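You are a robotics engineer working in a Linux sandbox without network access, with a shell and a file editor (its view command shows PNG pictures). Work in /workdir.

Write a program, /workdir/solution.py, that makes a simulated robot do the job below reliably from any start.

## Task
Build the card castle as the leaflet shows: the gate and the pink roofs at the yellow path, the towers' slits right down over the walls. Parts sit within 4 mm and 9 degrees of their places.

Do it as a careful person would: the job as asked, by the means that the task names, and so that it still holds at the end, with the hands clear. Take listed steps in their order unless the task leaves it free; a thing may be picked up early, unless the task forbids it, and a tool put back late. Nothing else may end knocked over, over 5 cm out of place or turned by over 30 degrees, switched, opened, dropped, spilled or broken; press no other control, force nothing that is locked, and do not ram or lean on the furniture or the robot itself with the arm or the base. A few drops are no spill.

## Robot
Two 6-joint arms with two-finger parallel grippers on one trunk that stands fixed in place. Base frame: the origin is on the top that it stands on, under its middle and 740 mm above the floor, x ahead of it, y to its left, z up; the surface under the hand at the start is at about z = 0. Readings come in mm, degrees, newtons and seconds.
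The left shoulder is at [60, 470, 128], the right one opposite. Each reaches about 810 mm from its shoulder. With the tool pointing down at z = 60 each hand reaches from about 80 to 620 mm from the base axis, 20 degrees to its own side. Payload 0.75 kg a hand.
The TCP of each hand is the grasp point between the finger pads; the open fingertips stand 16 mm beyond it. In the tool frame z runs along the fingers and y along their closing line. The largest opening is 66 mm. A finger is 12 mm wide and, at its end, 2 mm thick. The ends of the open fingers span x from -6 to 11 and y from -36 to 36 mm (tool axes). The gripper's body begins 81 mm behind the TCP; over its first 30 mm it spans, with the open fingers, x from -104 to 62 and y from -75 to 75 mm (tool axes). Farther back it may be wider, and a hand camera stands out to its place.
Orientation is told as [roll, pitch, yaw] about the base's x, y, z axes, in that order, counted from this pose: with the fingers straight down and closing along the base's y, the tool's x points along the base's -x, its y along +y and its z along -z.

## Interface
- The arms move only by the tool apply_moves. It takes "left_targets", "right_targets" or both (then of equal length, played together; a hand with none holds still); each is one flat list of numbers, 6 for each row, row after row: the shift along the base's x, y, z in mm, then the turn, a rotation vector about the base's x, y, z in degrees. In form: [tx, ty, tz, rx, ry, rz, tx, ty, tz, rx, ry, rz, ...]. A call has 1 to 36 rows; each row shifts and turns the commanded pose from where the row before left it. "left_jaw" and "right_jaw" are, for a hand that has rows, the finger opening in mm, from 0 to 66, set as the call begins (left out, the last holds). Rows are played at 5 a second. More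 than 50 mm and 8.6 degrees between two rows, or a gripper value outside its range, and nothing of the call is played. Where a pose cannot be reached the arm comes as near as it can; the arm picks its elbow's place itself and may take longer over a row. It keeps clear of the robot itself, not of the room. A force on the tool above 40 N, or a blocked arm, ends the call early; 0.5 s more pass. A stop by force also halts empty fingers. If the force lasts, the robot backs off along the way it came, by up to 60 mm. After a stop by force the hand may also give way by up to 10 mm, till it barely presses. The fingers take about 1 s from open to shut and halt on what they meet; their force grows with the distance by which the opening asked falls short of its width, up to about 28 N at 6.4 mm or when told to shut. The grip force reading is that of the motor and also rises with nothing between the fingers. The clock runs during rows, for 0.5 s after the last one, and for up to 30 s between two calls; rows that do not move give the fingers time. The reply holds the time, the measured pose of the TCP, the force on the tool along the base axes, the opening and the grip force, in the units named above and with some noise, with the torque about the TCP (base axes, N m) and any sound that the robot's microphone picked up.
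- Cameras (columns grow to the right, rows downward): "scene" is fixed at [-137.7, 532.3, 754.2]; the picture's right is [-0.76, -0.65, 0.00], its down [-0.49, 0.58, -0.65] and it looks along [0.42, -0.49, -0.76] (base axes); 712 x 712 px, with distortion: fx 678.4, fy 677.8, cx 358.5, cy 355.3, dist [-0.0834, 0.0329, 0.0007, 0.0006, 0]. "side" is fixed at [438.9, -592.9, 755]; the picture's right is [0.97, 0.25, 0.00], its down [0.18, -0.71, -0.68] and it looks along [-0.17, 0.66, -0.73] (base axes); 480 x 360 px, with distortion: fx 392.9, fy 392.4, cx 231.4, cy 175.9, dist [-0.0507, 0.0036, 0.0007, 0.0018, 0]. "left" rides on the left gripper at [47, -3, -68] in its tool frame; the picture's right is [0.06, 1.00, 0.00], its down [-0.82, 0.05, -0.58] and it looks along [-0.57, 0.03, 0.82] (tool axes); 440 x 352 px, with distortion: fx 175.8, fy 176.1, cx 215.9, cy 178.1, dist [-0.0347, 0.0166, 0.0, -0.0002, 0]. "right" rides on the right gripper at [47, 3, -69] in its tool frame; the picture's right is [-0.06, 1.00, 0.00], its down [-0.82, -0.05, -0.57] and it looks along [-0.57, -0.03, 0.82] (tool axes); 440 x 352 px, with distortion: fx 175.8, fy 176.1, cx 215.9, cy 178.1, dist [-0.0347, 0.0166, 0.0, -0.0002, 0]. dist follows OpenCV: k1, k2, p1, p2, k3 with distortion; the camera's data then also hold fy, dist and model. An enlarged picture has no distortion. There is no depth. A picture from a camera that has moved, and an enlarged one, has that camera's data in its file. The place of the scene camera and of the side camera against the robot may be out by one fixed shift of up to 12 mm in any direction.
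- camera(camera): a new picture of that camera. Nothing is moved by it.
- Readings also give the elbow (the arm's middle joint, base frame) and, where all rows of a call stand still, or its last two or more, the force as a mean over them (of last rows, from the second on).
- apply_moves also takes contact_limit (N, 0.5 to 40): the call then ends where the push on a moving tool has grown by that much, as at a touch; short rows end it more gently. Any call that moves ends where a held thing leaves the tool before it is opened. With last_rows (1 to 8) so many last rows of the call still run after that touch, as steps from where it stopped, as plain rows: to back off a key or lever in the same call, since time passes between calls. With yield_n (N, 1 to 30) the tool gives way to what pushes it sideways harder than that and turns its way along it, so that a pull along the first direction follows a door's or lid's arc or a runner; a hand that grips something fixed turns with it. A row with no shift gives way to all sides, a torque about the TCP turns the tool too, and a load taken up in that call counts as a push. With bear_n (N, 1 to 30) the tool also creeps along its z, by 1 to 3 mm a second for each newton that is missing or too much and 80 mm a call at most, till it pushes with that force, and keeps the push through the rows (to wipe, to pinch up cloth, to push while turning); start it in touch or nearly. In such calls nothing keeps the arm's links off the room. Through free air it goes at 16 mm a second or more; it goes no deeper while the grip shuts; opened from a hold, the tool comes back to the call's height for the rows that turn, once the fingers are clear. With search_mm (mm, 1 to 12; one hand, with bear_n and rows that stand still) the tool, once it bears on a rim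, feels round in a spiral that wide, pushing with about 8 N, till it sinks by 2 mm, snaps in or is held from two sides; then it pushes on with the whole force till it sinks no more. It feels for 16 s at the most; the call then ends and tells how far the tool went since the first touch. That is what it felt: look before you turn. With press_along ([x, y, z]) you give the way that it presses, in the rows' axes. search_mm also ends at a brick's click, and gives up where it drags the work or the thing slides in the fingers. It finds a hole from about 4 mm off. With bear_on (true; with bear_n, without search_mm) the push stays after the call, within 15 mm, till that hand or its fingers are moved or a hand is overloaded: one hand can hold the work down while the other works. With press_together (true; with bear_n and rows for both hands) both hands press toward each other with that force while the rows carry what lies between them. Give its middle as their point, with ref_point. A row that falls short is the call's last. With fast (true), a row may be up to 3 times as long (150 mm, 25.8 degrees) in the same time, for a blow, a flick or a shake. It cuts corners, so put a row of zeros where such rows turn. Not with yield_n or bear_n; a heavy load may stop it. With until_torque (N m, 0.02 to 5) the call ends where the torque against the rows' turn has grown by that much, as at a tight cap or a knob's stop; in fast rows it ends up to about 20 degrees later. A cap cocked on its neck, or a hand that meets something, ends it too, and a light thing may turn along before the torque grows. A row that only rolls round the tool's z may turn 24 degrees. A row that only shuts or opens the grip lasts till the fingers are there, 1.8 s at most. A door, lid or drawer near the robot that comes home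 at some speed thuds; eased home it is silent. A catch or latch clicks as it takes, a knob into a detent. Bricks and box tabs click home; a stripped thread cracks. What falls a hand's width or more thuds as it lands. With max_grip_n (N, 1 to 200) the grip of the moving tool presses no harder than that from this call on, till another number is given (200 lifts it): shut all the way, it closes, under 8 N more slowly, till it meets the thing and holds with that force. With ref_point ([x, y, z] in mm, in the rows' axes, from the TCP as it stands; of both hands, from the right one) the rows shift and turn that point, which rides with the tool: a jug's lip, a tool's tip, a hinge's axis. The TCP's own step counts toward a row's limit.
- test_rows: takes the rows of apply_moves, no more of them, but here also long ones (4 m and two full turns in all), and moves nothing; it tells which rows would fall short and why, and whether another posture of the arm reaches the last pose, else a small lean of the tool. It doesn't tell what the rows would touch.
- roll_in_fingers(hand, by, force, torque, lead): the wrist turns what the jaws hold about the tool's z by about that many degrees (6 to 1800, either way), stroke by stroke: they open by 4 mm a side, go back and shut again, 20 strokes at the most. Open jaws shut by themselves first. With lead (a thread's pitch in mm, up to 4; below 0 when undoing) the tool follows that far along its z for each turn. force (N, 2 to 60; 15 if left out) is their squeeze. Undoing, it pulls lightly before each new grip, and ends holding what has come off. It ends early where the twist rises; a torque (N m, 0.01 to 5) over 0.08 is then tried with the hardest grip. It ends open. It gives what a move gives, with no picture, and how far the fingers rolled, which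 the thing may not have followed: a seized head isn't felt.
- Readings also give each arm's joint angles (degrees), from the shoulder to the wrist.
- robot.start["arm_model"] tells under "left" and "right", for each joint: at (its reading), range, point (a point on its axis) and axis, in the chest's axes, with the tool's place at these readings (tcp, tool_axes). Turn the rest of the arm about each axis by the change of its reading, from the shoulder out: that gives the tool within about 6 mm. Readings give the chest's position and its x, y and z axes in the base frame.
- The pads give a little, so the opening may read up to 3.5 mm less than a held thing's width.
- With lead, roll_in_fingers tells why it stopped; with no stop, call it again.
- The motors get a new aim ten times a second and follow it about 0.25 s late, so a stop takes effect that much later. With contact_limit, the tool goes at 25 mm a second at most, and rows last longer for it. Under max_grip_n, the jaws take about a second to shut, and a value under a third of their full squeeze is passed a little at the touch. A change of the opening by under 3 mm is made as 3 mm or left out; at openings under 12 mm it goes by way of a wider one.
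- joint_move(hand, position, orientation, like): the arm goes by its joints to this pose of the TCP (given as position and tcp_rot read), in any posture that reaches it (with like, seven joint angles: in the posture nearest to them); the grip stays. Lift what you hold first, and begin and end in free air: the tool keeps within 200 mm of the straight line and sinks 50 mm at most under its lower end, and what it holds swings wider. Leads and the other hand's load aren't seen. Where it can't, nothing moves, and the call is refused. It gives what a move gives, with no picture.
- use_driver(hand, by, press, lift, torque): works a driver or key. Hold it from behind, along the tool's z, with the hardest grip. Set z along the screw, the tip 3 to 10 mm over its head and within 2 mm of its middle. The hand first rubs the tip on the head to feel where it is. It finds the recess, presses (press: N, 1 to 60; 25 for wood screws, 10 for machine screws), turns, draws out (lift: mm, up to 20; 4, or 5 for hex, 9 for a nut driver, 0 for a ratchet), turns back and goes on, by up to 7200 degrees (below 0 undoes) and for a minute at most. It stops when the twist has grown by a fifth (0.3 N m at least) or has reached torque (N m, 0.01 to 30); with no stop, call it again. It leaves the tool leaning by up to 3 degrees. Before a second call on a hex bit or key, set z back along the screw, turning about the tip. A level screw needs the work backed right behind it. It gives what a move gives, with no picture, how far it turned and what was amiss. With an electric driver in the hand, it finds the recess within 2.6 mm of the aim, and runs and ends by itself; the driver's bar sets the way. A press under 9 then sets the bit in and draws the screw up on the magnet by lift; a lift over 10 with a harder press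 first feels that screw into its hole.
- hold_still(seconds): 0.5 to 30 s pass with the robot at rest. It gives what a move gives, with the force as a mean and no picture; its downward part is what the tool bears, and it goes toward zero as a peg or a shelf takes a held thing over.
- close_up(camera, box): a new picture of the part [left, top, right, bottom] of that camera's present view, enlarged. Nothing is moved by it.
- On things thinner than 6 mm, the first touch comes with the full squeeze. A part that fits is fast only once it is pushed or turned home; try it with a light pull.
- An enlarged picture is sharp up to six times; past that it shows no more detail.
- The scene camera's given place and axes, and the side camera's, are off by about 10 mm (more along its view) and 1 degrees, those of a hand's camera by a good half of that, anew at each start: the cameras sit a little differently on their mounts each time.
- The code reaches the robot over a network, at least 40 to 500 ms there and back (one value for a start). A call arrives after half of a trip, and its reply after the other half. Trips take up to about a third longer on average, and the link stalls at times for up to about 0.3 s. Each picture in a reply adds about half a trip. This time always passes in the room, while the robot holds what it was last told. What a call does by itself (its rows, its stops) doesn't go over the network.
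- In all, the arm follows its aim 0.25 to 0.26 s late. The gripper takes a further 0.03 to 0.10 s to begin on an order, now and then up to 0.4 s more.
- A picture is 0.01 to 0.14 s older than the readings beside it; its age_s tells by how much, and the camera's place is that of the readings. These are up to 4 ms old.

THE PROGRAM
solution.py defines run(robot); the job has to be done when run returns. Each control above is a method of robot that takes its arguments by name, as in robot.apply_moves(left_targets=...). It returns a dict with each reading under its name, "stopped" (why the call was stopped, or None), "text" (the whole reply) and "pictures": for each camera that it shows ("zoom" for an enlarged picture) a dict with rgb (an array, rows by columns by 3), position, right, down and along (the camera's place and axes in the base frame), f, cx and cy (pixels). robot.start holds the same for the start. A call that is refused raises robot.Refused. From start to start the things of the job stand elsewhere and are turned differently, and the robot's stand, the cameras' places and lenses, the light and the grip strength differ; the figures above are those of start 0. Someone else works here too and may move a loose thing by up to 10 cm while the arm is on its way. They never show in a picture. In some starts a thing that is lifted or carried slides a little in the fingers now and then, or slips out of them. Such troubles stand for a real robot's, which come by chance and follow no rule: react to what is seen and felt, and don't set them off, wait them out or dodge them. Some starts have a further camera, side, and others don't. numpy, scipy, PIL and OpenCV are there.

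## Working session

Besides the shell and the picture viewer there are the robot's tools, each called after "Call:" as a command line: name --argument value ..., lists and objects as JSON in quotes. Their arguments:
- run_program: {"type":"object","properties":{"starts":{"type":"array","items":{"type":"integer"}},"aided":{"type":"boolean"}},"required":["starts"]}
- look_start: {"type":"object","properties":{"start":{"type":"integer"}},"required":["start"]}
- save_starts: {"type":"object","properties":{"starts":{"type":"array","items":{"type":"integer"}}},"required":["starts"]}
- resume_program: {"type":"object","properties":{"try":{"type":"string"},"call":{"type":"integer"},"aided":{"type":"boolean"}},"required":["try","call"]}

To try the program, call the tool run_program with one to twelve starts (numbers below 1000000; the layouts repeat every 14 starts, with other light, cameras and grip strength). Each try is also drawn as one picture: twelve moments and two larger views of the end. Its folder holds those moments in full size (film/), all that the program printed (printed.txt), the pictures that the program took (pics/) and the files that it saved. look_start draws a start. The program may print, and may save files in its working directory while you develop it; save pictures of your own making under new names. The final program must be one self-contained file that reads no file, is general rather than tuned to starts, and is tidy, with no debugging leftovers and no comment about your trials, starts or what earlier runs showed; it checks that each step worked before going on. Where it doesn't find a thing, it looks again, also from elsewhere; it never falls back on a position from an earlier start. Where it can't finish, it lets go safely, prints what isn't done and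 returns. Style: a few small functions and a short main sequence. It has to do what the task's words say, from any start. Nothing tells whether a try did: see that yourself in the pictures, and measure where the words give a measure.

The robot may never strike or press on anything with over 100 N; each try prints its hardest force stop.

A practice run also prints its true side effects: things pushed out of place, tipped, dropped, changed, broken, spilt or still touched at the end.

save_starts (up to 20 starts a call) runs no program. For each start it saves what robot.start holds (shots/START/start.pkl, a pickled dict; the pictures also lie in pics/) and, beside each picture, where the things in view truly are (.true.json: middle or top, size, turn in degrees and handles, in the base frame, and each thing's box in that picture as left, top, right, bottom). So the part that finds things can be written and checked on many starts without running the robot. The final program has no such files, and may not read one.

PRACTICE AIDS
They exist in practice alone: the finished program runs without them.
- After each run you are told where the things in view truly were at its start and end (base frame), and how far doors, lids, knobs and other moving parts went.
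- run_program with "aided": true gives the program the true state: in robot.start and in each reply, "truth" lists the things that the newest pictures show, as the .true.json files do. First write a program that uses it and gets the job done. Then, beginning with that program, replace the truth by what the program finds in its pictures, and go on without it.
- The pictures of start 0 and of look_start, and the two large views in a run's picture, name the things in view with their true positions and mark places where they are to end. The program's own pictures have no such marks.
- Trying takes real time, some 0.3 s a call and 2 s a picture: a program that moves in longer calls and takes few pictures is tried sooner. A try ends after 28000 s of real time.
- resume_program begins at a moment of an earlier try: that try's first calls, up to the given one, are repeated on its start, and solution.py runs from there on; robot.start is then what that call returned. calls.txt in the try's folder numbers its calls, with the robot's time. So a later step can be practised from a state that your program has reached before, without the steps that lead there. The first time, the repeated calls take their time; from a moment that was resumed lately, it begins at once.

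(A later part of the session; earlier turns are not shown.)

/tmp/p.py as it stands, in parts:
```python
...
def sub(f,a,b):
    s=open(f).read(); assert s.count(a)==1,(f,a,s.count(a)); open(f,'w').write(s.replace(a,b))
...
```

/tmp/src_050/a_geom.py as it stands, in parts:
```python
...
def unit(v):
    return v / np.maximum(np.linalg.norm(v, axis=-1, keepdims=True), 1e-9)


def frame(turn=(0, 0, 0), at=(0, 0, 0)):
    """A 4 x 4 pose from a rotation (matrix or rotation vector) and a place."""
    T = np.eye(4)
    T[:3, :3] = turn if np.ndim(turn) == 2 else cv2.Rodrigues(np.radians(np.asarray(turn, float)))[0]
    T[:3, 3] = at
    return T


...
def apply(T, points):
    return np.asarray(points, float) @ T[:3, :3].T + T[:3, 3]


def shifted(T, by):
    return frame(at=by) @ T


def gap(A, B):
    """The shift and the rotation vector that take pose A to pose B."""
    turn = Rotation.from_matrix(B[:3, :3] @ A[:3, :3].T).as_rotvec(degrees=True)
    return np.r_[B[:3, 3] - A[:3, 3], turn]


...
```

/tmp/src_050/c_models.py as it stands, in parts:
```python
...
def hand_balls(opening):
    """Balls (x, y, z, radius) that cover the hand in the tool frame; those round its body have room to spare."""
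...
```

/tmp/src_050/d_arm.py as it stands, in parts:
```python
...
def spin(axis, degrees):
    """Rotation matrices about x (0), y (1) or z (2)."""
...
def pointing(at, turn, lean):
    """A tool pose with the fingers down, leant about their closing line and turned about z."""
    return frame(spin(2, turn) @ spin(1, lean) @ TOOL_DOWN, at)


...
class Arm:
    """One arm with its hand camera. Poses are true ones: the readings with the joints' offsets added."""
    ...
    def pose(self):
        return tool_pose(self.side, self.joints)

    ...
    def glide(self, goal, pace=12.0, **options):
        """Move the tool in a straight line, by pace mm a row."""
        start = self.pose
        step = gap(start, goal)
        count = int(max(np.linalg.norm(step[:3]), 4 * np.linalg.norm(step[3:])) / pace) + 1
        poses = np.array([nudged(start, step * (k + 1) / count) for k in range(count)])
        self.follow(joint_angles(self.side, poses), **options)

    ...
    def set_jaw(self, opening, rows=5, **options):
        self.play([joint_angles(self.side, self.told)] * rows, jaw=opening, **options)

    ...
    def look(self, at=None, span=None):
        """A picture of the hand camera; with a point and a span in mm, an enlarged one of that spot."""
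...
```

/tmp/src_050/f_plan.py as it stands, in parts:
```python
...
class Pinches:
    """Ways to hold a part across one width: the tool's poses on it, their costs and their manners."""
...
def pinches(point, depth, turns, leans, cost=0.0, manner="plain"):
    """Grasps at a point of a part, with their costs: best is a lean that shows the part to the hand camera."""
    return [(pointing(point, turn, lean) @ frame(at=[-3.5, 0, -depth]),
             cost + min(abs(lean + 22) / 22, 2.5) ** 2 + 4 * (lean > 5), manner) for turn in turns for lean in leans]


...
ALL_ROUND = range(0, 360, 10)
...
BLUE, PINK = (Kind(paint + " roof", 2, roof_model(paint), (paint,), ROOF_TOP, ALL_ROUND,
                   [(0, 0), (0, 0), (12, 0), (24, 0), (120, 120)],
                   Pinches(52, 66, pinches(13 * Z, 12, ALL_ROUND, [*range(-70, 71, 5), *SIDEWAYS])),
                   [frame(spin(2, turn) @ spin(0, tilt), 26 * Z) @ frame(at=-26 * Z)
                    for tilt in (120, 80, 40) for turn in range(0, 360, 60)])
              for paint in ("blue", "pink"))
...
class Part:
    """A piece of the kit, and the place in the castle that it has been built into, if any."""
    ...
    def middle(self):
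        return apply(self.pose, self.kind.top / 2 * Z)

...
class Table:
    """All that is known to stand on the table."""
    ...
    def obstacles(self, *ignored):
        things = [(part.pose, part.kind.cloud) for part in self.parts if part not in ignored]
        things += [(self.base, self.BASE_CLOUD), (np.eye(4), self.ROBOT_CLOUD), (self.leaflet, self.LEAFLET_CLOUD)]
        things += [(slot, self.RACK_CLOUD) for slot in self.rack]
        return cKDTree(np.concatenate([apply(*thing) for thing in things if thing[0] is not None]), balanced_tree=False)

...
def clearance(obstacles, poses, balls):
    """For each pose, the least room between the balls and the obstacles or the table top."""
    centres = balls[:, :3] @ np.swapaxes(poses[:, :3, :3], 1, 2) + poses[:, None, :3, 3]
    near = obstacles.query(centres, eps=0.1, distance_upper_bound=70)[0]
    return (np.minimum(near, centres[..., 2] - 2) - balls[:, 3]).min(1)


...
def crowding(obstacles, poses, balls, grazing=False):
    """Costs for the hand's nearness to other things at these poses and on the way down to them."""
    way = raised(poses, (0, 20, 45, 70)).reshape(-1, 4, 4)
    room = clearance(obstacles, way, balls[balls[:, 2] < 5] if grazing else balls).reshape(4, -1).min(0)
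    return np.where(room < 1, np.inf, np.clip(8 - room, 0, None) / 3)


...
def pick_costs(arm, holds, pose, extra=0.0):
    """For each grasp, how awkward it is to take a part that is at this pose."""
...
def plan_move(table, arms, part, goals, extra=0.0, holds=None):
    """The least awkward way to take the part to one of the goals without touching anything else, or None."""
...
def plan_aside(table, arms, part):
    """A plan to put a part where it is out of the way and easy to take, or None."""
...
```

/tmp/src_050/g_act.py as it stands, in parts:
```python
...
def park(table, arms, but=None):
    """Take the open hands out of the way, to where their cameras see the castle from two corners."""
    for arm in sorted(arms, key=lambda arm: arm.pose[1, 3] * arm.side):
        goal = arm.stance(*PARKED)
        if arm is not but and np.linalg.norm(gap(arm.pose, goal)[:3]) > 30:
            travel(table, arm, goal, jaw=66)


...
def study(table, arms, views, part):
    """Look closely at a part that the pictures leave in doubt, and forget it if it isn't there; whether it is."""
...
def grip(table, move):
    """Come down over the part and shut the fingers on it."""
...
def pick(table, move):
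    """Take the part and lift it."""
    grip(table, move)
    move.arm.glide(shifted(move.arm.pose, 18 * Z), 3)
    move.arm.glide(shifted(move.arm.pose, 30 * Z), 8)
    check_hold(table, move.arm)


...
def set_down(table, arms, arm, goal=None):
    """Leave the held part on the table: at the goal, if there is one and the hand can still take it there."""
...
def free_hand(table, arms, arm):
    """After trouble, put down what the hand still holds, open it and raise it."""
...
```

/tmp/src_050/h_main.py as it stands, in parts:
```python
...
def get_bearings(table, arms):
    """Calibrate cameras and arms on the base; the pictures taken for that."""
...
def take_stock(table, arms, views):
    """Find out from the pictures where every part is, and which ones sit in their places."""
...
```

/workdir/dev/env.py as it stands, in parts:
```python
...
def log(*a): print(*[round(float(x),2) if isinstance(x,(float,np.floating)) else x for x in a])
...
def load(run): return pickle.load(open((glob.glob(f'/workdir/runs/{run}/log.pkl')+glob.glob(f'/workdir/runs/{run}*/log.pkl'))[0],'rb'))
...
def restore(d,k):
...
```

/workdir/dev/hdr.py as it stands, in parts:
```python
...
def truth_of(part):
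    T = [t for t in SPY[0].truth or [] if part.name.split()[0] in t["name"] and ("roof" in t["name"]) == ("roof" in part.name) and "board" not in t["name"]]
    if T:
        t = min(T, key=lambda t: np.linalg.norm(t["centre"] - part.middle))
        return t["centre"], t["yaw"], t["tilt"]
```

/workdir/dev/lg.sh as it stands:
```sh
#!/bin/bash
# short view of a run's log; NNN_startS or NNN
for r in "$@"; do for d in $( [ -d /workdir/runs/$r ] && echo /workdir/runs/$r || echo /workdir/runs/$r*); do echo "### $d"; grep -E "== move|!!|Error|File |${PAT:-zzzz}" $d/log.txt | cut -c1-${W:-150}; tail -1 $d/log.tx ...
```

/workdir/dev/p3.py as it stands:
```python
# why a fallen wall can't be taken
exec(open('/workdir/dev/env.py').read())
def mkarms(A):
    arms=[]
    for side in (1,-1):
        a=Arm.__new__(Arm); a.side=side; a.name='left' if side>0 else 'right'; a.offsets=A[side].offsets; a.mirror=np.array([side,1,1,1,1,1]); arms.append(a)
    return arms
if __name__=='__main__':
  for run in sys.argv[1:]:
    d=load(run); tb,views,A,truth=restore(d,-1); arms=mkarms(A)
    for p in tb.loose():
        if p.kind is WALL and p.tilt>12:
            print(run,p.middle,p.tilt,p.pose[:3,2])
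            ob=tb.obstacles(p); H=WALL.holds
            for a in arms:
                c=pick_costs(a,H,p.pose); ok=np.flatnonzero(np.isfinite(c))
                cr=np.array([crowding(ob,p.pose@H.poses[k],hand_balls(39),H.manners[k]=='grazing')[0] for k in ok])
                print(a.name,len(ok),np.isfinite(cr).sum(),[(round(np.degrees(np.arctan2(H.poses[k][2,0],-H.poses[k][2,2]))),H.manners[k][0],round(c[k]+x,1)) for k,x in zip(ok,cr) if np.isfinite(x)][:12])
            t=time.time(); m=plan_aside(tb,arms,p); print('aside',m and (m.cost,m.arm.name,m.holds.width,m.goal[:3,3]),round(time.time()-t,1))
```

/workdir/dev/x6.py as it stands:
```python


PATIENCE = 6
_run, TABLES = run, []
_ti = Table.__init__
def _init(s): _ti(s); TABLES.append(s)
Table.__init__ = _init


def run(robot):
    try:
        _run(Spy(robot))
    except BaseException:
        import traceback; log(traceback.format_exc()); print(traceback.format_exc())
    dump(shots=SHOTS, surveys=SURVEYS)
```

View /workdir/runs/050_start137/film.png

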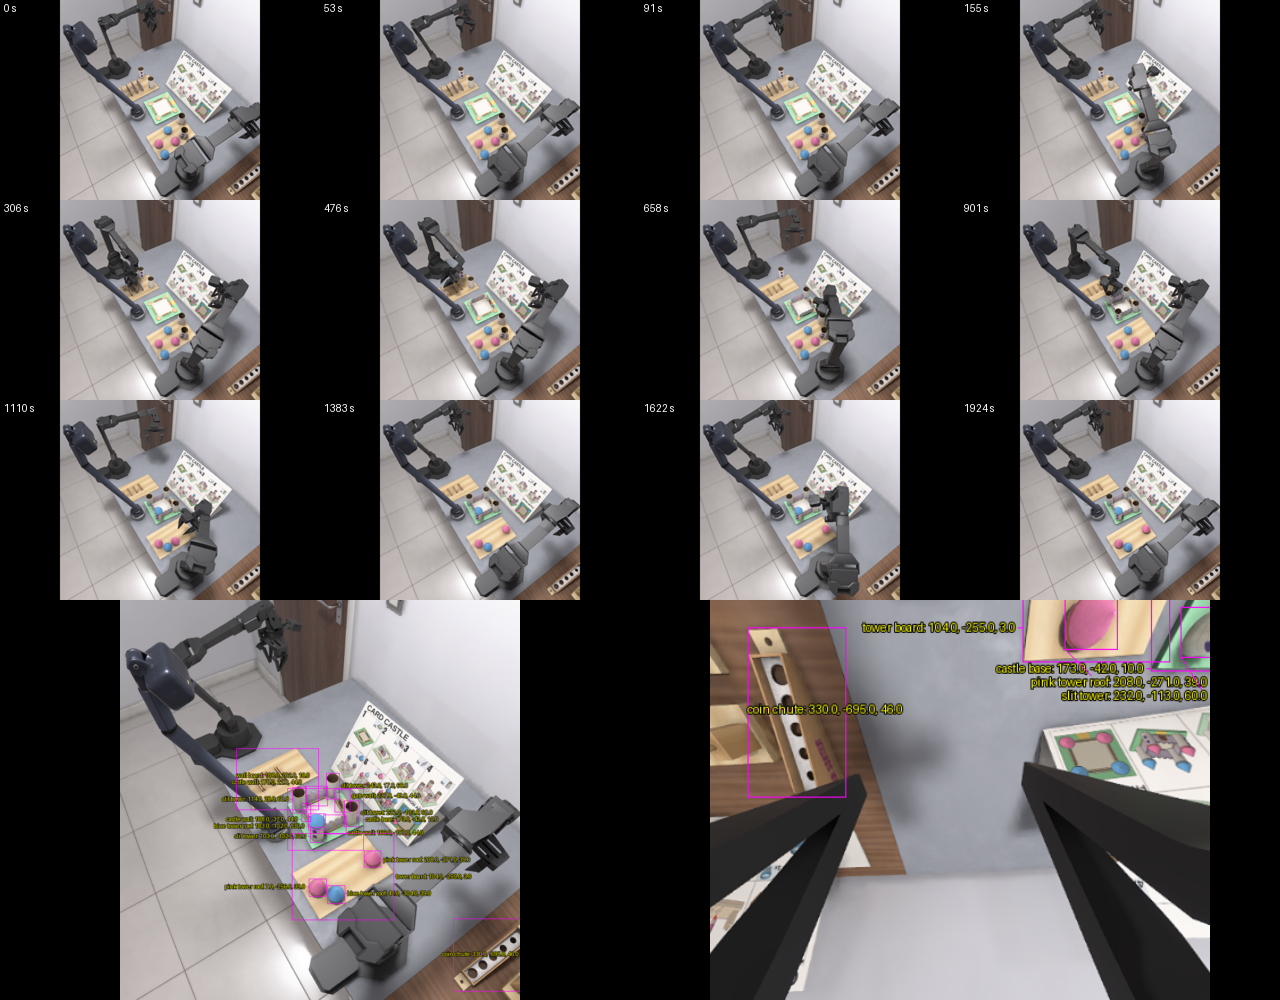

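```bash
cd /workdir; cat > dev/p8.py <<'EOF'
exec(open('/workdir/dev/p3.py').read().split("if __name__")[0])
for run in sys.argv[1:]:
  d=load(run); tb,views,A,truth=restore(d,0); arms=mkarms(A)
  tb2,_,_,_=restore(d,-1); tb.leaflet=tb2.leaflet
  import re
  txt=open(f'/workdir/runs/{run}/log.txt').read()
  line=[l for l in txt.splitlines() if ' stock ' in l][0]
  tb.parts=[]
  for n,x,y,z in re.findall(r"\('(\w+ roof)', \(\[ *(-?\d+)\., *(-?\d+)\., *(-?\d+)\.\]",line):
      tb.parts.append(Part(BLUE if n[0]=='b' else PINK,frame(at=[float(x),float(y),6.5])))
  print(run)
  for p in tb.parts:
    if p.middle[0]>60: continue
    print(p.name,p.middle.round())
    ob=tb.obstacles(p); a=arms[1] if p.middle[1]<0 else arms[0]
    for opening in (66,60):
      for roll in (0,-6,6,-10,10,-14,14):
        rows=[(pointing(13*Z,turn,0)@frame(roll*X)@frame(lean*Y)@frame(at=[-3.5,0,-12]),min(abs(lean+22)/22,2.5)**2+4*(lean>5),(turn,lean)) for turn in ALL_ROUND for lean in range(-70,71,5)]
        H=Pinches(52,opening,rows)
        c=pick_costs(a,H,p.pose); ok=np.flatnonzero(np.isfinite(c))
        cr=np.array([crowding(ob,p.pose@H.poses[k],hand_balls(H.opening))[0] for k in ok])
        o=np.argsort(c[ok]+cr)
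        print('  ',opening,roll,len(ok),np.isfinite(cr).sum(),[(*map(int,H.manners[ok[j]]),round(float(c[ok[j]]+cr[j]),1)) for j in o[:6] if np.isfinite(cr[j])])
EOF
OMP_NUM_THREADS=1 python3 dev/p8.py 050_start137 050_start142 050_start144
```

```text
050_start137
blue roof [  -2. -328.   39.]
   66 0 59 0 []
   66 -6 59 0 []
   66 6 46 0 []
   66 -10 59 0 []
   66 10 42 0 []
   66 -14 66 0 []
   66 14 34 0 []
   60 0 59 0 []
   60 -6 59 0 []
   60 6 46 0 []
   60 -10 59 0 []
   60 10 42 0 []
   60 -14 66 0 []
   60 14 34 0 []
pink roof [   5. -254.   39.]
   66 0 78 10 [(180, -40, 2.4), (180, -35, 4.1), (0, 40, 11.3), (350, 40, 12.2), (350, 35, 12.4), (0, 35, 12.8)]
   66 -6 84 9 [(180, -40, 3.8), (170, -35, 5.0), (0, 40, 12.2), (0, 35, 12.8), (10, 35, 13.5), (350, 40, 13.6)]
   66 6 82 10 [(180, -40, 3.3), (180, -35, 3.9), (190, -35, 5.6), (0, 40, 12.6), (350, 35, 12.7), (340, 35, 14.0)]
   66 -10 85 7 [(180, -40, 5.8), (170, -35, 6.1), (0, 40, 13.5), (0, 35, 13.8), (10, 35, 14.0), (10, 30, 15.5)]
   66 10 77 9 [(180, -35, 4.3), (180, -40, 4.4), (190, -35, 5.3), (0, 40, 14.1), (350, 35, 14.5), (340, 30, 15.9)]
   66 -14 91 6 [(130, -35, 7.9), (170, -35, 8.4), (0, 40, 15.2), (10, 35, 15.6), (10, 30, 15.9), (40, 40, 18.3)]
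   66 14 67 5 [(190, -30, 7.7), (320, 30, 15.9), (0, 40, 16.3), (350, 35, 16.8), (340, 30, 18.0)]
   60 0 78 10 [(180, -40, 2.4), (180, -35, 4.1), (0, 40, 11.3), (350, 35, 11.8), (350, 40, 12.2), (0, 35, 12.8)]
   60 -6 84 9 [(180, -40, 3.8), (170, -35, 5.0), (0, 35, 12.1), (0, 40, 12.2), (10, 35, 13.5), (350, 40, 13.6)]
   60 6 82 11 [(180, -35, 3.2), (180, -40, 3.3), (190, -35, 5.6), (0, 40, 12.6), (350, 35, 12.6), (330, 35, 13.3)]
   60 -10 85 7 [(180, -40, 5.8), (170, -35, 6.1), (0, 35, 13.0), (0, 40, 13.5), (10, 35, 14.0), (0, 30, 15.0)]
   60 10 77 9 [(180, -35, 3.5), (180, -40, 4.4), (190, -35, 5.3), (0, 40, 14.1), (350, 35, 14.5), (340, 30, 15.9)]
   60 -14 91 7 [(130, -35, 7.4), (170, -35, 8.4), (0, 40, 15.2), (10, 35, 15.6), (10, 30, 15.7), (0, 30, 16.6)]
   60 14 67 6 [(190, -30, 7.4), (180, -30, 8.5), (320, 30, 15.9), (0, 40, 16.3), (350, 35, 16.8), (340, 30, 18.0)]
050_start142
blue roof [  30. -321.   39.]
   66 0 112 5 [(220, -40, 4.7), (220, -35, 6.7), (230, -50, 7.0), (230, -55, 7.2), (40, 35, 15.9)]
   66 -6 113 2 [(210, -45, 4.4), (220, -45, 6.0)]
   66 6 109 1 [(30, 45, 13.3)]
   66 -10 112 5 [(210, -45, 5.0), (210, -40, 6.8), (220, -50, 7.1), (220, -55, 7.7), (50, 30, 15.2)]
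   66 10 95 4 [(230, -30, 6.2), (30, 45, 13.9), (30, 40, 15.6), (30, 35, 18.1)]
   66 -14 123 5 [(210, -50, 6.7), (210, -45, 7.1), (220, -55, 9.2), (60, 25, 16.1), (60, 30, 17.4)]
   66 14 78 2 [(30, 45, 15.6), (30, 40, 17.6)]
   60 0 112 5 [(220, -40, 4.7), (220, -35, 5.9), (230, -50, 7.0), (230, -55, 7.2), (40, 35, 15.4)]
   60 -6 113 4 [(210, -45, 4.3), (210, -40, 4.5), (220, -45, 6.0), (210, -35, 6.7)]
   60 6 109 3 [(30, 45, 12.9), (30, 40, 13.8), (30, 35, 15.8)]
   60 -10 112 5 [(210, -45, 4.2), (210, -40, 6.0), (220, -50, 7.1), (220, -55, 7.7), (50, 30, 14.9)]
   60 10 95 4 [(230, -30, 5.8), (30, 45, 13.5), (30, 40, 14.7), (30, 35, 17.3)]
   60 -14 123 9 [(200, -45, 5.1), (200, -40, 5.7), (200, -50, 6.0), (210, -50, 6.7), (210, -45, 6.9), (200, -35, 7.6)]
   60 14 78 5 [(20, 45, 14.2), (20, 40, 15.0), (30, 45, 15.6), (20, 35, 16.5), (30, 40, 17.3)]
pink roof [  12. -212.   39.]
   66 0 99 21 [(170, -45, 1.7), (160, -40, 1.8), (170, -40, 2.0), (150, -40, 2.0), (150, -45, 2.1), (160, -45, 2.5)]
   66 -6 98 20 [(170, -45, 2.2), (160, -40, 2.2), (140, -40, 2.4), (170, -40, 2.5), (150, -40, 3.1), (140, -45, 3.4)]
   66 6 98 20 [(160, -45, 2.0), (170, -45, 2.0), (170, -40, 2.2), (160, -40, 2.2), (170, -50, 2.3), (180, -40, 2.8)]
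   66 -10 102 23 [(160, -40, 3.6), (140, -40, 3.7), (170, -45, 3.7), (130, -40, 3.9), (170, -40, 4.0), (140, -45, 4.3)]
   66 10 100 21 [(170, -45, 3.4), (170, -40, 3.5), (180, -40, 3.5), (160, -45, 3.6), (170, -50, 3.6), (160, -40, 3.6)]
   66 -14 106 21 [(130, -40, 5.2), (160, -40, 5.4), (170, -45, 5.6), (170, -40, 5.9), (150, -35, 6.0), (130, -45, 6.1)]
   66 14 103 26 [(170, -45, 5.0), (180, -40, 5.0), (170, -40, 5.0), (180, -45, 5.2), (170, -50, 5.5), (180, -35, 5.6)]
   60 0 99 21 [(170, -45, 1.7), (160, -40, 1.8), (170, -40, 2.0), (150, -40, 2.0), (150, -45, 2.1), (160, -45, 2.5)]
   60 -6 98 20 [(170, -45, 2.2), (160, -40, 2.2), (140, -40, 2.4), (170, -40, 2.5), (150, -40, 3.1), (140, -45, 3.4)]
   60 6 98 20 [(160, -45, 1.9), (170, -45, 1.9), (170, -40, 2.1), (160, -40, 2.2), (170, -50, 2.3), (180, -40, 2.8)]
   60 -10 102 23 [(160, -40, 3.5), (170, -45, 3.6), (140, -40, 3.7), (130, -40, 3.8), (170, -40, 3.8), (140, -45, 4.3)]
   60 10 100 21 [(170, -45, 3.2), (170, -40, 3.3), (180, -40, 3.4), (160, -45, 3.4), (170, -50, 3.4), (160, -40, 3.5)]
   60 -14 106 21 [(130, -40, 5.0), (160, -40, 5.1), (170, -45, 5.3), (170, -40, 5.6), (130, -45, 5.8), (130, -35, 6.0)]
   60 14 103 26 [(170, -45, 4.8), (180, -40, 4.8), (170, -40, 4.8), (180, -45, 5.2), (170, -50, 5.3), (180, -35, 5.3)]
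050_start144
blue roof [   8. -287.   39.]
   66 0 83 0 []
   66 -6 82 4 [(180, -35, 5.2), (160, -30, 6.2), (170, -30, 6.8), (30, 40, 15.8)]
   66 6 82 3 [(340, 30, 13.8), (0, 35, 14.3), (350, 30, 14.6)]
   66 -10 82 5 [(170, -35, 4.2), (160, -30, 5.2), (150, -30, 5.8), (30, 35, 16.2), (40, 40, 16.5)]
   66 10 71 4 [(210, -35, 7.0), (340, 30, 13.1), (350, 35, 13.6), (350, 30, 14.7)]
   66 -14 87 9 [(170, -40, 4.8), (160, -35, 4.8), (150, -30, 5.3), (170, -35, 5.4), (160, -30, 6.8), (140, -30, 7.1)]
   66 14 68 9 [(210, -30, 7.3), (220, -40, 8.0), (220, -35, 8.1), (350, 40, 14.2), (340, 35, 14.3), (340, 30, 14.7)]
   60 0 83 0 []
   60 -6 82 4 [(180, -35, 5.2), (160, -30, 6.2), (170, -30, 6.8), (30, 40, 15.8)]
   60 6 82 3 [(340, 30, 13.8), (0, 35, 14.3), (350, 30, 14.6)]
   60 -10 82 6 [(170, -35, 4.2), (150, -30, 4.9), (160, -30, 5.0), (140, -30, 7.6), (30, 35, 16.2), (40, 40, 16.4)]
   60 10 71 4 [(210, -35, 7.0), (340, 30, 12.9), (350, 35, 13.6), (350, 30, 14.5)]
   60 -14 87 9 [(170, -40, 4.5), (160, -35, 4.8), (150, -30, 5.1), (170, -35, 5.2), (160, -30, 6.5), (140, -30, 7.1)]
   60 14 68 9 [(210, -30, 7.3), (220, -40, 7.7), (220, -35, 7.9), (350, 40, 14.0), (340, 35, 14.1), (340, 30, 14.5)]
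pink roof [  10. -151.   39.]
   66 0 73 13 [(170, -45, 4.0), (140, -50, 4.0), (170, -50, 4.3), (150, -45, 4.3), (150, -50, 4.4), (160, -45, 4.5)]
   66 -6 78 13 [(140, -50, 3.6), (140, -55, 4.6), (170, -45, 4.7), (140, -45, 5.1), (130, -55, 5.2), (130, -50, 5.5)]
   66 6 75 14 [(150, -55, 3.5), (150, -50, 3.6), (170, -50, 3.7), (170, -45, 4.0), (160, -45, 4.3), (160, -50, 4.6)]
   66 -10 81 14 [(140, -50, 5.0), (140, -55, 5.3), (140, -45, 5.7), (130, -55, 5.7), (130, -50, 5.8), (170, -45, 6.3)]
   66 10 78 14 [(170, -50, 4.7), (160, -50, 4.7), (150, -55, 5.0), (170, -45, 5.2), (150, -50, 5.2), (160, -45, 5.7)]
   66 -14 84 12 [(130, -50, 6.7), (130, -55, 6.8), (130, -45, 7.8), (170, -45, 8.2), (120, -55, 8.3), (160, -40, 8.7)]
   66 14 77 13 [(170, -50, 6.3), (160, -55, 6.4), (160, -50, 6.4), (180, -45, 6.6), (170, -45, 6.6), (170, -55, 6.7)]
   60 0 73 13 [(170, -45, 4.0), (140, -50, 4.0), (170, -50, 4.3), (150, -45, 4.3), (150, -50, 4.4), (160, -45, 4.5)]
   60 -6 78 13 [(140, -50, 3.5), (140, -55, 4.6), (170, -45, 4.7), (140, -45, 5.0), (130, -55, 5.2), (130, -50, 5.4)]
   60 6 75 14 [(150, -50, 3.5), (150, -55, 3.5), (170, -50, 3.7), (170, -45, 4.0), (160, -45, 4.2), (160, -50, 4.6)]
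   60 -10 81 14 [(140, -50, 5.0), (140, -55, 5.3), (140, -45, 5.6), (130, -50, 5.6), (130, -55, 5.7), (170, -45, 6.2)]
   60 10 78 14 [(170, -50, 4.5), (160, -50, 4.6), (150, -55, 4.8), (170, -45, 5.0), (150, -50, 5.0), (160, -45, 5.6)]
   60 -14 84 12 [(130, -50, 6.5), (130, -55, 6.6), (130, -45, 7.6), (170, -45, 8.0), (120, -55, 8.1), (160, -40, 8.5)]
   60 14 77 13 [(170, -50, 6.0), (160, -55, 6.2), (160, -50, 6.2), (180, -45, 6.4), (170, -45, 6.4), (150, -55, 6.6)]
```

```bash
cd /workdir; cat dev/mk.sh; cat dev/x9.py; sed -n 1,200p dev/debug*.py 2>/dev/null | head -120; ls dev
```

```text
#!/bin/bash
cd /workdir; cat src/*.py dev/hdr.py "$@" > solution.py; python3 -m py_compile solution.py && wc -l solution.py


# harness: lets the part go somewhere on its way, then leaves the rest to the program
DROP_KINDS, DROP_MAX, STOP_AT = ("tower", "roof"), 4, 13
PATIENCE = 6
_travel, _make_move, _DROPS, _RNG = travel, make_move, [], []


def travel(table, arm, goal, **options):
    if not _RNG:
        _RNG.append(np.random.default_rng(int(abs(table.base[0, 3]) * 1000)))
    rng, part = _RNG[0], arm.part
    far = np.linalg.norm(gap(arm.pose, goal)[:2]) > 90
    if part is None or not far or part.kind.name.split()[-1] not in DROP_KINDS or len(_DROPS) >= DROP_MAX or any(n == len(table.built()) for n in _DROPS) or rng.random() > 0.45:
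        return _travel(table, arm, goal, **options)
    _DROPS.append(len(table.built()))
    route = [arm.joints, *plan_route(arm, goal, table.obstacles(arm.part), bulk(arm))]
    dense = np.concatenate([np.linspace(a, b, int(np.abs(a - b).max() / 4) + 2)[1:] for a, b in zip(route, route[1:])])
    way = np.r_[0, np.cumsum(np.linalg.norm(np.diff(tool_pose(arm.side, dense)[:, :3, 3], axis=0), axis=1))]
    share = rng.uniform(0.05, 0.95)
    k = min(np.searchsorted(way, share * way[-1]), len(dense) - 1)
    arm.follow(dense[:k + 1])
    log("!! DROP", part.name, apply(arm.pose @ arm.held, part.kind.top / 2 * Z), share)
    arm.follow([*dense[k:k + 3], dense[min(k + 2, len(dense) - 1)]], jaw=min(66, arm.opening + 14))
    arm.set_jaw(min(66, arm.opening + 14), rows=2)
    raise Trouble("dropped")


class _Enough(BaseException):
    pass


def make_move(table, arms):
    if len(table.built()) >= STOP_AT:
        raise _Enough()
    _make_move(table, arms)


def run(robot):
    try:
        _run(Spy(robot))
    except _Enough:
        print("enough built")
    except BaseException:
        import traceback; log(traceback.format_exc()); print(traceback.format_exc())
    dump(shots=SHOTS, surveys=SURVEYS)
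a1.py
a2.py
b1.py
b2.py
b3.py
c1.py
c2.py
c3.py
c4.py
cal.py
calls.py
cat.py
catch.py
d1.py
d10.py
d2.py
d3.py
d4.py
d5.py
d6.py
d7.py
d8.py
d9.py
det.py
e1.py
e2.py
e3.py
e4.py
e5.py
e6.py
env.py
f1.py
fc.py
final.py
fr.py
fr2.py
fr3.py
gz.py
hdr.py
ins.py
jt.py
k.py
kin0.py
l1.py
l2.py
lay.py
lg.sh
mem.py
mk.sh
mv.py
oor.py
p1.py
p2.py
p3.py
p4.py
p5.py
p6.py
p7.py
p8.py
pf.py
plot.py
pr.py
pts.py
rect.py
rel.py
replay.py
s1.py
s2.py
shapes0.py
sheet.py
shots.py
st.py
sv.py
t1.py
t2.py
t3.py
tr.py
v1.py
w1.py
x1.py
x10.py
x11.py
x12.py
x2.py
x3.py
x4.py
x5.py
x6.py
x7.py
x8.py
x9.py
```

```bash
cd /workdir; cat dev/hdr.py; cat dev/x12.py | head -60
```

```text
import pickle, time as _time
np.set_printoptions(suppress=True, precision=2, linewidth=200)
_LOG = open("log.txt", "w")
_T0 = _time.time()
REC, START = [], []


def log(*a):
    print("%5.0f" % (_time.time() - _T0), *[str(round(float(x), 2) if isinstance(x, (float, np.floating)) else x).replace("np.float64", "").replace("array", "") for x in a], file=_LOG, flush=True)


class Spy:
    def __init__(s, robot):
        s.robot, s.start, s.Refused, s.truth = robot, robot.start, robot.Refused, robot.start.get("truth")
        START.append(dict(robot.start)); SPY.append(s)

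    def __getattr__(s, name):
        def call(**kw):
            r = getattr(s.robot, name)(**kw)
            s.truth = r.get("truth") or s.truth
            REC.append((name, kw, r))
            return r
        return call


def dump(**kw):
    pickle.dump(dict(rec=REC, start=START[0], **kw), open("log.pkl", "wb"))


SHOTS, SPY = [], []


def shot(view, solids, pose, others=()):
    names = {id(k.solids): n for n, k in dict(WALL=WALL, TOWER=TOWER, BLUE=BLUE, PINK=PINK).items()}
    names[id(BASE)] = "BASE"; names[id(RACK)] = "RACK"
    SHOTS.append(dict(pic=view.picture, pose=view.pose, hand=view.hand[0][1], opening=view.arm.opening, cast=view.arm.cast.copy(), items=[(names[id(solids)], pose)],
                      others=[(names[id(s)], T) for s, T in others if id(s) in names], truth=SPY[0].truth))
    return "#%d" % (len(SHOTS) - 1)


SURVEYS = []


def snapshot(table, views):
    SURVEYS.append(dict(base=table.base, leaflet=table.leaflet, spots=table.spots, rack=table.rack, call=len(REC), parts=[(p.kind.name, p.pose, p.gate, p.place, p.suspect) for p in table.parts],
                        clear={v.arm.side: v.arm.clear for v in views}, calib={v.arm.side: (v.arm.offsets, v.arm.mount, v.arm.cast) for v in views},
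                        views=[dict(pic=v.picture, pose=v.pose, hand=v.hand[0][1], opening=66, cast=v.arm.cast.copy(), side=v.arm.side) for v in views],
                        truth=[t for _, _, r in REC[-45:] for t in r.get("truth") or []]))
    return len(SURVEYS) - 1


def truth_of(part):
    T = [t for t in SPY[0].truth or [] if part.name.split()[0] in t["name"] and ("roof" in t["name"]) == ("roof" in part.name) and "board" not in t["name"]]
    if T:
        t = min(T, key=lambda t: np.linalg.norm(t["centre"] - part.middle))
        return t["centre"], t["yaw"], t["tilt"]


def _probe(robot):
    arms = [Arm(robot, name) for name in ("left", "right")]
    for arm in arms:
        x, y, z = arm.pose[:3, 3]
        arm.glide(shifted(arm.pose, [min(x, 330) - x, 0, max(0, 280 - z) * (abs(y) > 200)]), 40)
        arm.swing(arm.stance(*REST), jaw=66)
    arm = arms[1]
    q = np.array([70, -25, 112, 0, 93, 0.])
    arm.play([q]); print(arm.joints.round(1), arm.pose[:3, 3].round())
    for w in range(74, 131, 2):
        q[0] = w
        step = gap(arm.told, tool_pose(-1, q))
        print(w, robot.test_rows(right_targets=step.tolist())["text"][28:200])
    for w in (90, 100, 112):
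        q[0] = w
        T = tool_pose(-1, q)
        try:
            r = robot.joint_move(hand="right", position=T[:3, 3].tolist(), orientation=Rotation.from_matrix(T[:3, :3] @ TOOL_DOWN).as_euler("xyz", degrees=True).tolist())
            print(w, r["right_joint angles"], r["stopped"])
        except robot.Refused as e:
            print(w, "refused", e)


_run = _probe
```

```bash
cd /workdir; python3 - <<'EOF'
exec(open('/tmp/p.py').read())
sub('src/f_plan.py','''    """For each pose, the least room between the balls and the obstacles or the table top."""
''','''    """For each pose, the least room between the balls and the obstacles, the table top or what may stand round it."""
''')
sub('src/f_plan.py','''    return (np.minimum(near, centres[..., 2] - 2) - balls[:, 3]).min(1)
''','''    unseen = np.maximum(600 - np.abs(centres[..., :2]).max(-1), centres[..., 2] - 130)
    return (np.min([near, unseen, centres[..., 2] - 2], axis=0) - balls[:, 3]).min(1)
''')
EOF
cat > dev/x13.py <<'EOF'


# harness: ways to drag a roof by its cone
def _tr(part):
    return np.array(truth_of(part)[0], float), truth_of(part)[2]


def _probe(robot):
    table, arms = Table(), [Arm(robot, name) for name in ("left", "right")]
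    take_stock(table, arms, get_bearings(table, arms))
    move = min(filter(None, (plan_aside(table, arms, p) for p in table.parts if "roof" in p.name)), key=lambda m: m.cost)
    park(table, arms, but=move.arm); move.arm.set_jaw(66)
    pick(table, move); set_down(table, arms, move.arm, move.goal)
    part, home = move.part, move.goal[:3, 3]
    log("home", home)
    #        height depth force lift pace
    V = [(46, 12, 6, 1.5, 2), (46, 12, 2.5, 1.0, 2), (46, 4, 6, 1.5, 2), (46, 12, 6, 5, 4), (36, 10, 6, 1.5, 2), (46, 12, 6, 0, 2), (46, 4, 2.5, 1, 2)]
    for rep in range(3):
        for n, (z, depth, force, lift, pace) in enumerate(V):
            try:
                width = 29 + (46 - z) * 1.1
                best = None
                for turn in ALL_ROUND:
                    holds = Pinches(width, width + 16, pinches(z * Z, depth, [turn], [-50], manner="dragging"))
                    back = unit(-(part.pose @ holds.poses[0])[:3, 2] * [1, 1, 0])
                    steps = [spin(2, a) @ back * 40 for a in ((0,), (-45, 45), (-20, 20))[rep]]
                    goals = np.array([shifted(part.pose, s + lift * Z) for s in steps])
                    room = table.obstacles(part).query([apply(g, 20 * Z) for g in goals])[0]
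                    m = plan_move(table, arms, part, goals, np.where(room > 35, np.linalg.norm(goals[:, :2, 3] - home[:2], axis=1) / 8, np.inf), holds)
                    if m and (best is None or m.cost < best.cost):
                        best = m
                globals()["GRIP"] = force
                arm = best.arm
                park(table, arms, but=arm); arm.set_jaw(best.holds.opening)
                grip(table, best)
                arm.look(); t0, _ = _tr(part)
                start, o0 = arm.pose, arm.opening
                arm.part = None
                stopped = ""
                try:
                    arm.glide(shifted(start, best.goal[:3, 3] - part.pose[:3, 3]), pace)
                except Trouble as t:
                    stopped = str(t)[:40]
                moved, o1 = gap(start, arm.pose), arm.opening
                arm.look(); t1, tilt = _tr(part)
                arm.set_jaw(best.holds.opening); arm.glide(shifted(arm.pose, 50 * Z), 5)
                arm.look(); t2, tilt2 = _tr(part)
                log("!! V", n, "hand", moved[:3].round(1), "slip", (t1 - t0 - moved[:3]).round(1), "tilt", tilt, "end", (t2 - t0 - moved[:3] * [1, 1, 0]).round(1), tilt2, "open", o0, o1, stopped)
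                part.pose = shifted(part.pose, (t2 - t0) * [1, 1, 0])
            except Trouble as t:
                log("!! V", n, "trouble", t)
                for arm in arms:
                    free_hand(table, arms, arm)
                study(table, arms, [], part)


_run = _probe
EOF
dev/mk.sh dev/x6.py dev/x13.py
```

```text
2096 solution.py
```

Call:
run_program --starts '[142,144]' --aided true

```text
start 142: the program ran to its end; ended at 1165 s after 507 calls; force stops 0; side effects: none; picture: runs/051_start142/film.png
truly, at the start (base frame, mm): castle base middle [160.0, -30.0, 10.0], turned -90.0 degrees; gate wall middle [40.0, 216.0, 38.0], turned -95.0 degrees; slit tower middle [211.0, 283.0, 54.0], turned -130.0 degrees; pink tower roof middle [7.0, -214.0, 39.0], turned 101.0 degrees; castle wall middle [85.0, 212.0, 38.0], turned -95.0 degrees; slit tower middle [138.0, 78.0, 33.0], turned -8.0 degrees; pink tower roof middle [135.0, -324.0, 39.0], turned 130.0 degrees; castle wall middle [130.0, 208.0, 38.0], turned -95.0 degrees; slit tower middle [211.0, -174.0, 54.0], turned -111.0 degrees; blue tower roof middle [25.0, -323.0, 39.0], turned 20.0 degrees; castle wall middle [-5.0, 220.0, 38.0], turned -95.0 degrees; slit tower middle [318.0, -292.0, 22.0], turned -86.0 degrees; blue tower roof middle [129.0, -187.0, 39.0], turned -76.0 degrees; coin chute middle [330.0, -695.0, 46.0], turned -180.0 degrees; tower board middle [110.0, -258.0, 3.0], turned -89.0 degrees; castle leaflet middle [438.0, -56.0, 133.0], turned -83.0 degrees
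truly, at the end (base frame, mm): castle base middle [158.0, -15.0, 10.0], turned -86.0 degrees; gate wall middle [40.0, 216.0, 38.0], turned -95.0 degrees; slit tower middle [211.0, 283.0, 54.0], turned -130.0 degrees; pink tower roof middle [-8.0, -195.0, 39.0], turned 111.0 degrees; castle wall middle [85.0, 212.0, 38.0], turned -95.0 degrees; slit tower middle [129.0, 80.0, 36.0], turned -9.0 degrees; pink tower roof middle [237.0, -336.0, 33.0], turned -129.0 degrees; castle wall middle [130.0, 208.0, 38.0], turned -95.0 degrees; slit tower middle [190.0, -135.0, 54.0], turned -105.0 degrees; blue tower roof middle [28.0, -298.0, 39.0], turned 30.0 degrees; castle wall middle [-5.0, 220.0, 38.0], turned -95.0 degrees; slit tower middle [318.0, -292.0, 22.0], turned -86.0 degrees; blue tower roof middle [108.0, -149.0, 39.0], turned -68.0 degrees; tower board middle [101.0, -220.0, 3.0], turned -80.0 degrees; castle leaflet middle [438.0, -56.0, 133.0], turned -83.0 degrees; wall board middle [110.0, 210.0, 10.0], turned -95.0 degrees

start 144: the program ran to its end; ended at 495 s after 210 calls; force stops 0; side effects: none; picture: runs/051_start144/film.png
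truly, at the start (base frame, mm): castle base middle [182.0, 39.0, 10.0], turned -89.0 degrees; gate wall middle [35.0, 258.0, 38.0], turned -94.0 degrees; slit tower middle [160.0, 359.0, 50.0], turned -141.0 degrees; pink tower roof middle [3.0, -152.0, 39.0], turned -32.0 degrees; castle wall middle [80.0, 255.0, 38.0], turned -94.0 degrees; slit tower middle [232.0, 218.0, 54.0], turned 59.0 degrees; pink tower roof middle [117.0, -260.0, 39.0], turned 84.0 degrees; castle wall middle [125.0, 252.0, 38.0], turned -94.0 degrees; slit tower middle [244.0, -189.0, 54.0], turned -57.0 degrees; blue tower roof middle [2.0, -288.0, 39.0], turned -18.0 degrees; castle wall middle [-10.0, 262.0, 38.0], turned -94.0 degrees; slit tower middle [186.0, -257.0, 54.0], turned -103.0 degrees; blue tower roof middle [125.0, -120.0, 36.0], turned -176.0 degrees; castle leaflet middle [498.0, -4.0, 133.0], turned -81.0 degrees; coin chute middle [330.0, -645.0, 46.0], turned 180.0 degrees; tower board middle [122.0, -217.0, 3.0], turned -96.0 degrees
truly, at the end (base frame, mm): castle base middle [182.0, 39.0, 10.0], turned -89.0 degrees; gate wall middle [35.0, 258.0, 38.0], turned -94.0 degrees; slit tower middle [160.0, 359.0, 50.0], turned -141.0 degrees; pink tower roof middle [3.0, -152.0, 39.0], turned -32.0 degrees; castle wall middle [80.0, 255.0, 38.0], turned -94.0 degrees; slit tower middle [232.0, 218.0, 54.0], turned 59.0 degrees; pink tower roof middle [117.0, -260.0, 39.0], turned 84.0 degrees; castle wall middle [125.0, 252.0, 38.0], turned -94.0 degrees; slit tower middle [244.0, -189.0, 54.0], turned -57.0 degrees; blue tower roof middle [2.0, -288.0, 39.0], turned -18.0 degrees; castle wall middle [-10.0, 262.0, 38.0], turned -94.0 degrees; slit tower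 middle [186.0, -257.0, 54.0], turned -103.0 degrees; blue tower roof middle [273.0, -384.0, 34.0], turned -83.0 degrees; coin chute middle [330.0, -645.0, 46.0], turned 180.0 degrees; tower board middle [122.0, -217.0, 3.0], turned -96.0 degrees; wall board middle [105.0, 253.0, 10.0], turned -94.0 degrees
Traceback (most recent call last):
  File "solution.py", line 2074, in _probe
    grip(table, best)
    ~~~~^^^^^^^^^^^^^
  File "solution.py", line 1605, in grip
    spot(table, arm, part)
    ~~~~^^^^^^^^^^^^^^^^^^
  File "solution.py", line 1598, in spot
    raise Trouble(f"a {part.name} isn't where it was")
<run_path>.Trouble: a blue roof isn't where it was

During handling of the above exception, another exception occurred:

Traceback (most recent call last):
  File "solution.py", line 2036, in run
    _run(Spy(robot))
    ~~~~^^^^^^^^^^^^
  File "solution.py", line 2093, in _probe
    study(table, arms, [], part)
    ~~~~~^^^^^^^^^^^^^^^^^^^^^^^
  File "solution.py", line 1560, in study
    table.parts.remove(part)
    ~~~~~~~~~~~~~~~~~~^^^^^^
ValueError: list.remove(x): x not in list
```

```bash
cd /workdir; PAT='home|gripped' W=200 dev/lg.sh 051
```

```text
### /workdir/runs/051_start142
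  203 gripped 50.5 6.1 [0.07 0.56 0.5  0.09 0.08 0.06]
  217 home [ 192. -282.    6.]
  227 gripped 30.2 5.1 [ 0.57 -0.8   0.32 -0.07  0.04 -0.16]
  235 !! V 0 hand [ 30.5 -19.9   0.3] slip [-0.5 -0.1 -1.3] tilt 2 end [-0.5 -0.1  0. ] 0 open 30.2 30.2 
  242 gripped 30.7 4.4 [ 0.52 -1.52  1.86 -0.24 -0.45 -0.08]
  250 !! V 1 hand [ 13.4 -33.    0.7] slip [ 0.6  1.  -0.7] tilt 4 end [-0.4  3.   0. ] 0 open 30.7 30.7 
  259 gripped 33.3 5.0 [ 0.23  0.28  1.02 -0.   -0.17 -0.22]
  264 !! V 2 hand [ 34.1 -14.6   3.9] slip [-0.1 -0.4 -6.9] tilt 28 end [-14.1  -4.4  -3. ] 18 open 33.3 28.1 
  279 gripped 0.0 25.7 [-0.19 -5.52 -0.56 -0.45  0.52 -0.78]
  284 !! V 3 hand [-14.5  25.8   4.8] slip [ 13.5 -22.8  -4.8] tilt 17 end [ 13.5 -22.8   0. ] 17 open 0.0 0.0 
  299 gripped 38.6 5.1 [ 0.76 -0.82  0.73  0.6  -0.35  0.3 ]
  305 !! V 4 hand [26.  -9.2  2. ] slip [ 4.   0.2 -5. ] tilt 0 end [ 4.   0.2 -3. ] 0 open 38.6 26.4 stopped in row 16 (right hand): the held
  309 !! V 5 trouble a pink roof isn't where it was
  332 gripped 35.1 3.3 [ 0.5  -0.12  1.12 -0.02 -0.1   0.13]
  336 !! V 6 hand [ 15.5 -24.5   3.5] slip [-9.5 21.5 -3.5] tilt 0 end [-9.5 21.5  0. ] 0 open 35.1 14.5 stopped in row 16 (right hand): the held
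  348 gripped 29.0 5.4 [-0.77  1.15  1.07 -0.12  0.27  0.05]
  354 !! V 0 hand [-32.1   9.5   4.6] slip [ 0.1  1.5 -3.6] tilt 5 end [ 2.1 -0.5  0. ] 0 open 29.0 22.9 
  361 gripped 29.9 3.1 [-0.3  -0.52  0.85  0.14 -0.1  -0.11]
  368 !! V 1 hand [-26.2  23.7   4.6] slip [ 1.2 -3.7  1.4] tilt 36 end [ 10.2 -23.7   0. ] 0 open 29.9 29.3 
  376 gripped 34.8 6.3 [-0.1   0.46  2.35  0.01  0.4   0.14]
  385 !! V 2 hand [-30.6  21.4   2.6] slip [ 0.6  5.6 -2.6] tilt 0 end [0.6 5.6 0. ] 0 open 34.8 26.4 
  395 gripped 29.9 5.8 [-0.76  0.06  0.39  0.03 -0.02  0.14]
  401 !! V 3 hand [22.5 29.5  5.5] slip [-7.5 -3.5 -0.5] tilt 30 end [-11.5 -19.5   0. ] 0 open 29.9 27.0 
  408 gripped 41.8 3.6 [ 0.27 -0.31  0.59 -0.06  0.02 -0.16]
  414 !! V 4 hand [-12.4 -36.    2. ] slip [-0.6  1.  -1. ] tilt 0 end [-0.6  1.   0. ] 0 open 41.8 41.8 
  424 gripped 29.6 4.9 [-0.4   0.14  0.65 -0.22  0.14  0.07]
  430 !! V 5 hand [-31.9  24.5  -0. ] slip [-0.1  0.5  0. ] tilt 0 end [-0.1 -0.5  0. ] 0 open 29.6 29.6 
  440 gripped 34.5 3.1 [ 0.55 -0.04  1.42  0.17 -0.29 -0.06]
  448 !! V 6 hand [29.5 20.8  2. ] slip [11.5 -2.8 -2. ] tilt 1 end [12.5 -2.8  0. ] 0 open 34.5 21.2 
  457 gripped 30.7 4.2 [-0.42  0.25  1.09  0.15  0.13  0.25]
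  465 !! V 0 hand [ -3.4 -36.5   1.5] slip [-0.6  0.5 -1.5] tilt 3 end [-0.6  1.5  0. ] 0 open 30.7 28.7 
  472 gripped 29.9 3.7 [ 0.2   0.94  0.96  0.12 -0.04 -0.18]
  477 !! V 1 hand [-18.7  31.1  -0.7] slip [ 0.7 -0.1  0.7] tilt 0 end [ 0.7 -0.1  0. ] 0 open 29.9 29.9 
  487 gripped 34.2 6.7 [-0.69 -0.67  0.9  -0.4   0.17  0.04]
  497 !! V 2 hand [28.7 21.5  5.5] slip [-1.7 -1.5 -2.5] tilt 29 end [-17.7 -13.5   0. ] 0 open 34.2 34.5 
  506 gripped 29.6 7.0 [-0.6   0.17  0.67 -0.18 -0.13  0.23]
  511 !! V 3 hand [  5.2 -38.1   5. ] slip [-0.2  0.1 -1. ] tilt 1 end [-0.2  1.1  0. ] 0 open 29.6 29.6 
  521 gripped 42.0 5.4 [-0.45 -0.28  0.77  0.03 -0.13 -0.11]
  527 !! V 4 hand [-19.7  33.5   0.3] slip [-0.3  0.5 -0.3] tilt 1 end [-0.3  0.5  0. ] 0 open 42.0 41.5 
  534 gripped 31.0 4.0 [ 0.14 -0.3   1.38 -0.29  0.01 -0.41]
  539 !! V 5 hand [23.9 27.6  0. ] slip [-19.9 -24.6  -0. ] tilt 0 end [-19.9 -24.6   0. ] 0 open 31.0 9.6 stopped in row 20 (right hand): the held
  546 gripped 33.9 2.9 [ 1.38  0.37  1.31 -0.07  0.08  0.3 ]
  553 !! V 6 hand [ 29.3 -17.6   1.5] slip [ 5.7 -6.4 -2.5] tilt 0 end [ 6.7 -7.4  0. ] 0 open 33.9 25.2 
  553 !! V 6 hand [ 29.3 -17.6   1.5] slip [ 5.7 -6.4 -2.5] tilt 0 end [ 6.7 -7.4  0. ] 0 open 33.9 
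### /workdir/runs/051_start144
  199 gripped 50.8 4.3 [-0.55 -0.53  0.26  0.19 -0.38  0.17]
  215 home [ 264. -378.    0.]
  224 gripped 29.8 5.3 [ 0.81  0.11  0.37  0.05 -0.15  0.37]
  230 !! V 0 hand [  9.5 -38.4   1.1] slip [ 0.5 -0.6 -1.1] tilt 2 end [-0.5  0.4  0. ] 0 open 29.8 29.3 
  239 gripped 30.5 2.6 [-1.22 -0.99  0.93 -0.2  -0.05 -0.08]
  246 !! V 1 hand [ 6.8 43.1 -0.2] slip [-1.8 -9.1  1.2] tilt 52 end [ -2.8 -11.1   1. ] 49 open 30.5 25.9 
  255 !! V 2 trouble a blue roof isn't where it was
  267 !! V 3 trouble a blue roof isn't where it was
  File "solution.py", line 2074, in _probe
  File "solution.py", line 1605, in grip
  File "solution.py", line 1598, in spot
  File "solution.py", line 2036, in run
  File "solution.py", line 2093, in _probe
  File "solution.py", line 1560, in study
ValueError: list.remove(x): x not in list
```

```bash
cd /workdir; cat > dev/x13.py <<'EOF'


# harness: ways to drag a roof by its cone
def _tr(part):
    return np.array(truth_of(part)[0], float), truth_of(part)[2]


def _probe(robot):
    table, arms = Table(), [Arm(robot, name) for name in ("left", "right")]
    take_stock(table, arms, get_bearings(table, arms))
    low = table.spots[table.spots[:, 2] < 3]
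    tree = cKDTree(low)
    dens = np.array([len(n) for n in tree.query_ball_point(low, 40)]) * (table.obstacles().query(low + 30 * Z)[0] > 90)
    home = low[dens.argmax()]
    table.spots = low[np.linalg.norm(low - home, axis=1) < 20]
    move = min(filter(None, (plan_aside(table, arms, p) for p in table.parts if "roof" in p.name)), key=lambda m: m.cost)
    park(table, arms, but=move.arm); move.arm.set_jaw(66)
    pick(table, move); set_down(table, arms, move.arm, move.goal)
    part = move.part
    log("home", home, dens.max())
    #        height depth force lift pace
    V = [(46, 12, 6, 5, 3), (38, 12, 6, 5, 3), (38, 12, 6, 0, 2), (46, 12, 6, 0, 2), (38, 12, 12, 5, 3)]
    for rep in range(4):
        for n, (z, depth, force, lift, pace) in enumerate(V):
            try:
                width = 29 + (46 - z) * 1.1
                best = None
                for turn in ALL_ROUND:
                    holds = Pinches(width, width + 16, pinches(z * Z, depth, [turn], [-50], manner="dragging"))
                    back = unit(-(part.pose @ holds.poses[0])[:3, 2] * [1, 1, 0])
                    steps = [spin(2, a) @ back * 35 for a in ((0,), (-45, 45), (-20, 20), (0,))[rep]]
                    goals = np.array([shifted(part.pose, s + lift * Z) for s in steps])
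                    room = table.obstacles(part).query([apply(g, 20 * Z) for g in goals])[0]
                    flat = tree.query(goals[:, :3, 3] * [1, 1, 0])[0] < 6
                    m = plan_move(table, arms, part, goals, np.where((room > 35) & flat, np.linalg.norm(goals[:, :2, 3] - home[:2], axis=1) / 5, np.inf), holds)
                    if m and (best is None or m.cost < best.cost):
                        best = m
                if best is None:
                    continue
                globals()["GRIP"] = force
                arm = best.arm
                park(table, arms, but=arm); arm.set_jaw(best.holds.opening)
                grip(table, best)
                t0, _ = _tr(part)
                start, o0 = arm.pose, arm.opening
                arm.part = None
                stopped = ""
                try:
                    if lift:
                        arm.glide(shifted(start, lift * Z), 2.5)
                    arm.glide(shifted(start, best.goal[:3, 3] - part.pose[:3, 3]), pace)
                except Trouble as t:
                    stopped = str(t)[:40]
                moved, o1 = gap(start, arm.pose), arm.opening
                arm.look(); t1, tilt = _tr(part)
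                if lift and not stopped:
                    arm.glide(shifted(arm.pose, -(lift - 1) * Z), 2)
                arm.set_jaw(best.holds.opening); arm.glide(shifted(arm.pose, 50 * Z), 5)
                arm.look(); t2, tilt2 = _tr(part)
                log("!! V", n, "hand", moved[:3].round(1), "slip", (t1 - t0 - moved[:3]).round(1), "tilt", tilt, "end", (t2 - t0 - moved[:3] * [1, 1, 0]).round(1), tilt2, "open", o0, o1, stopped)
                part.pose = shifted(part.pose, (t2 - t0) * [1, 1, 0])
                if tilt2 > 10:
                    return
            except Trouble as t:
                log("!! V", n, "trouble", t)
                for arm in arms:
                    free_hand(table, arms, arm)
                study(table, arms, [], part)


_run = _probe
EOF
dev/mk.sh dev/x6.py dev/x13.py
```

```text
2110 solution.py
```

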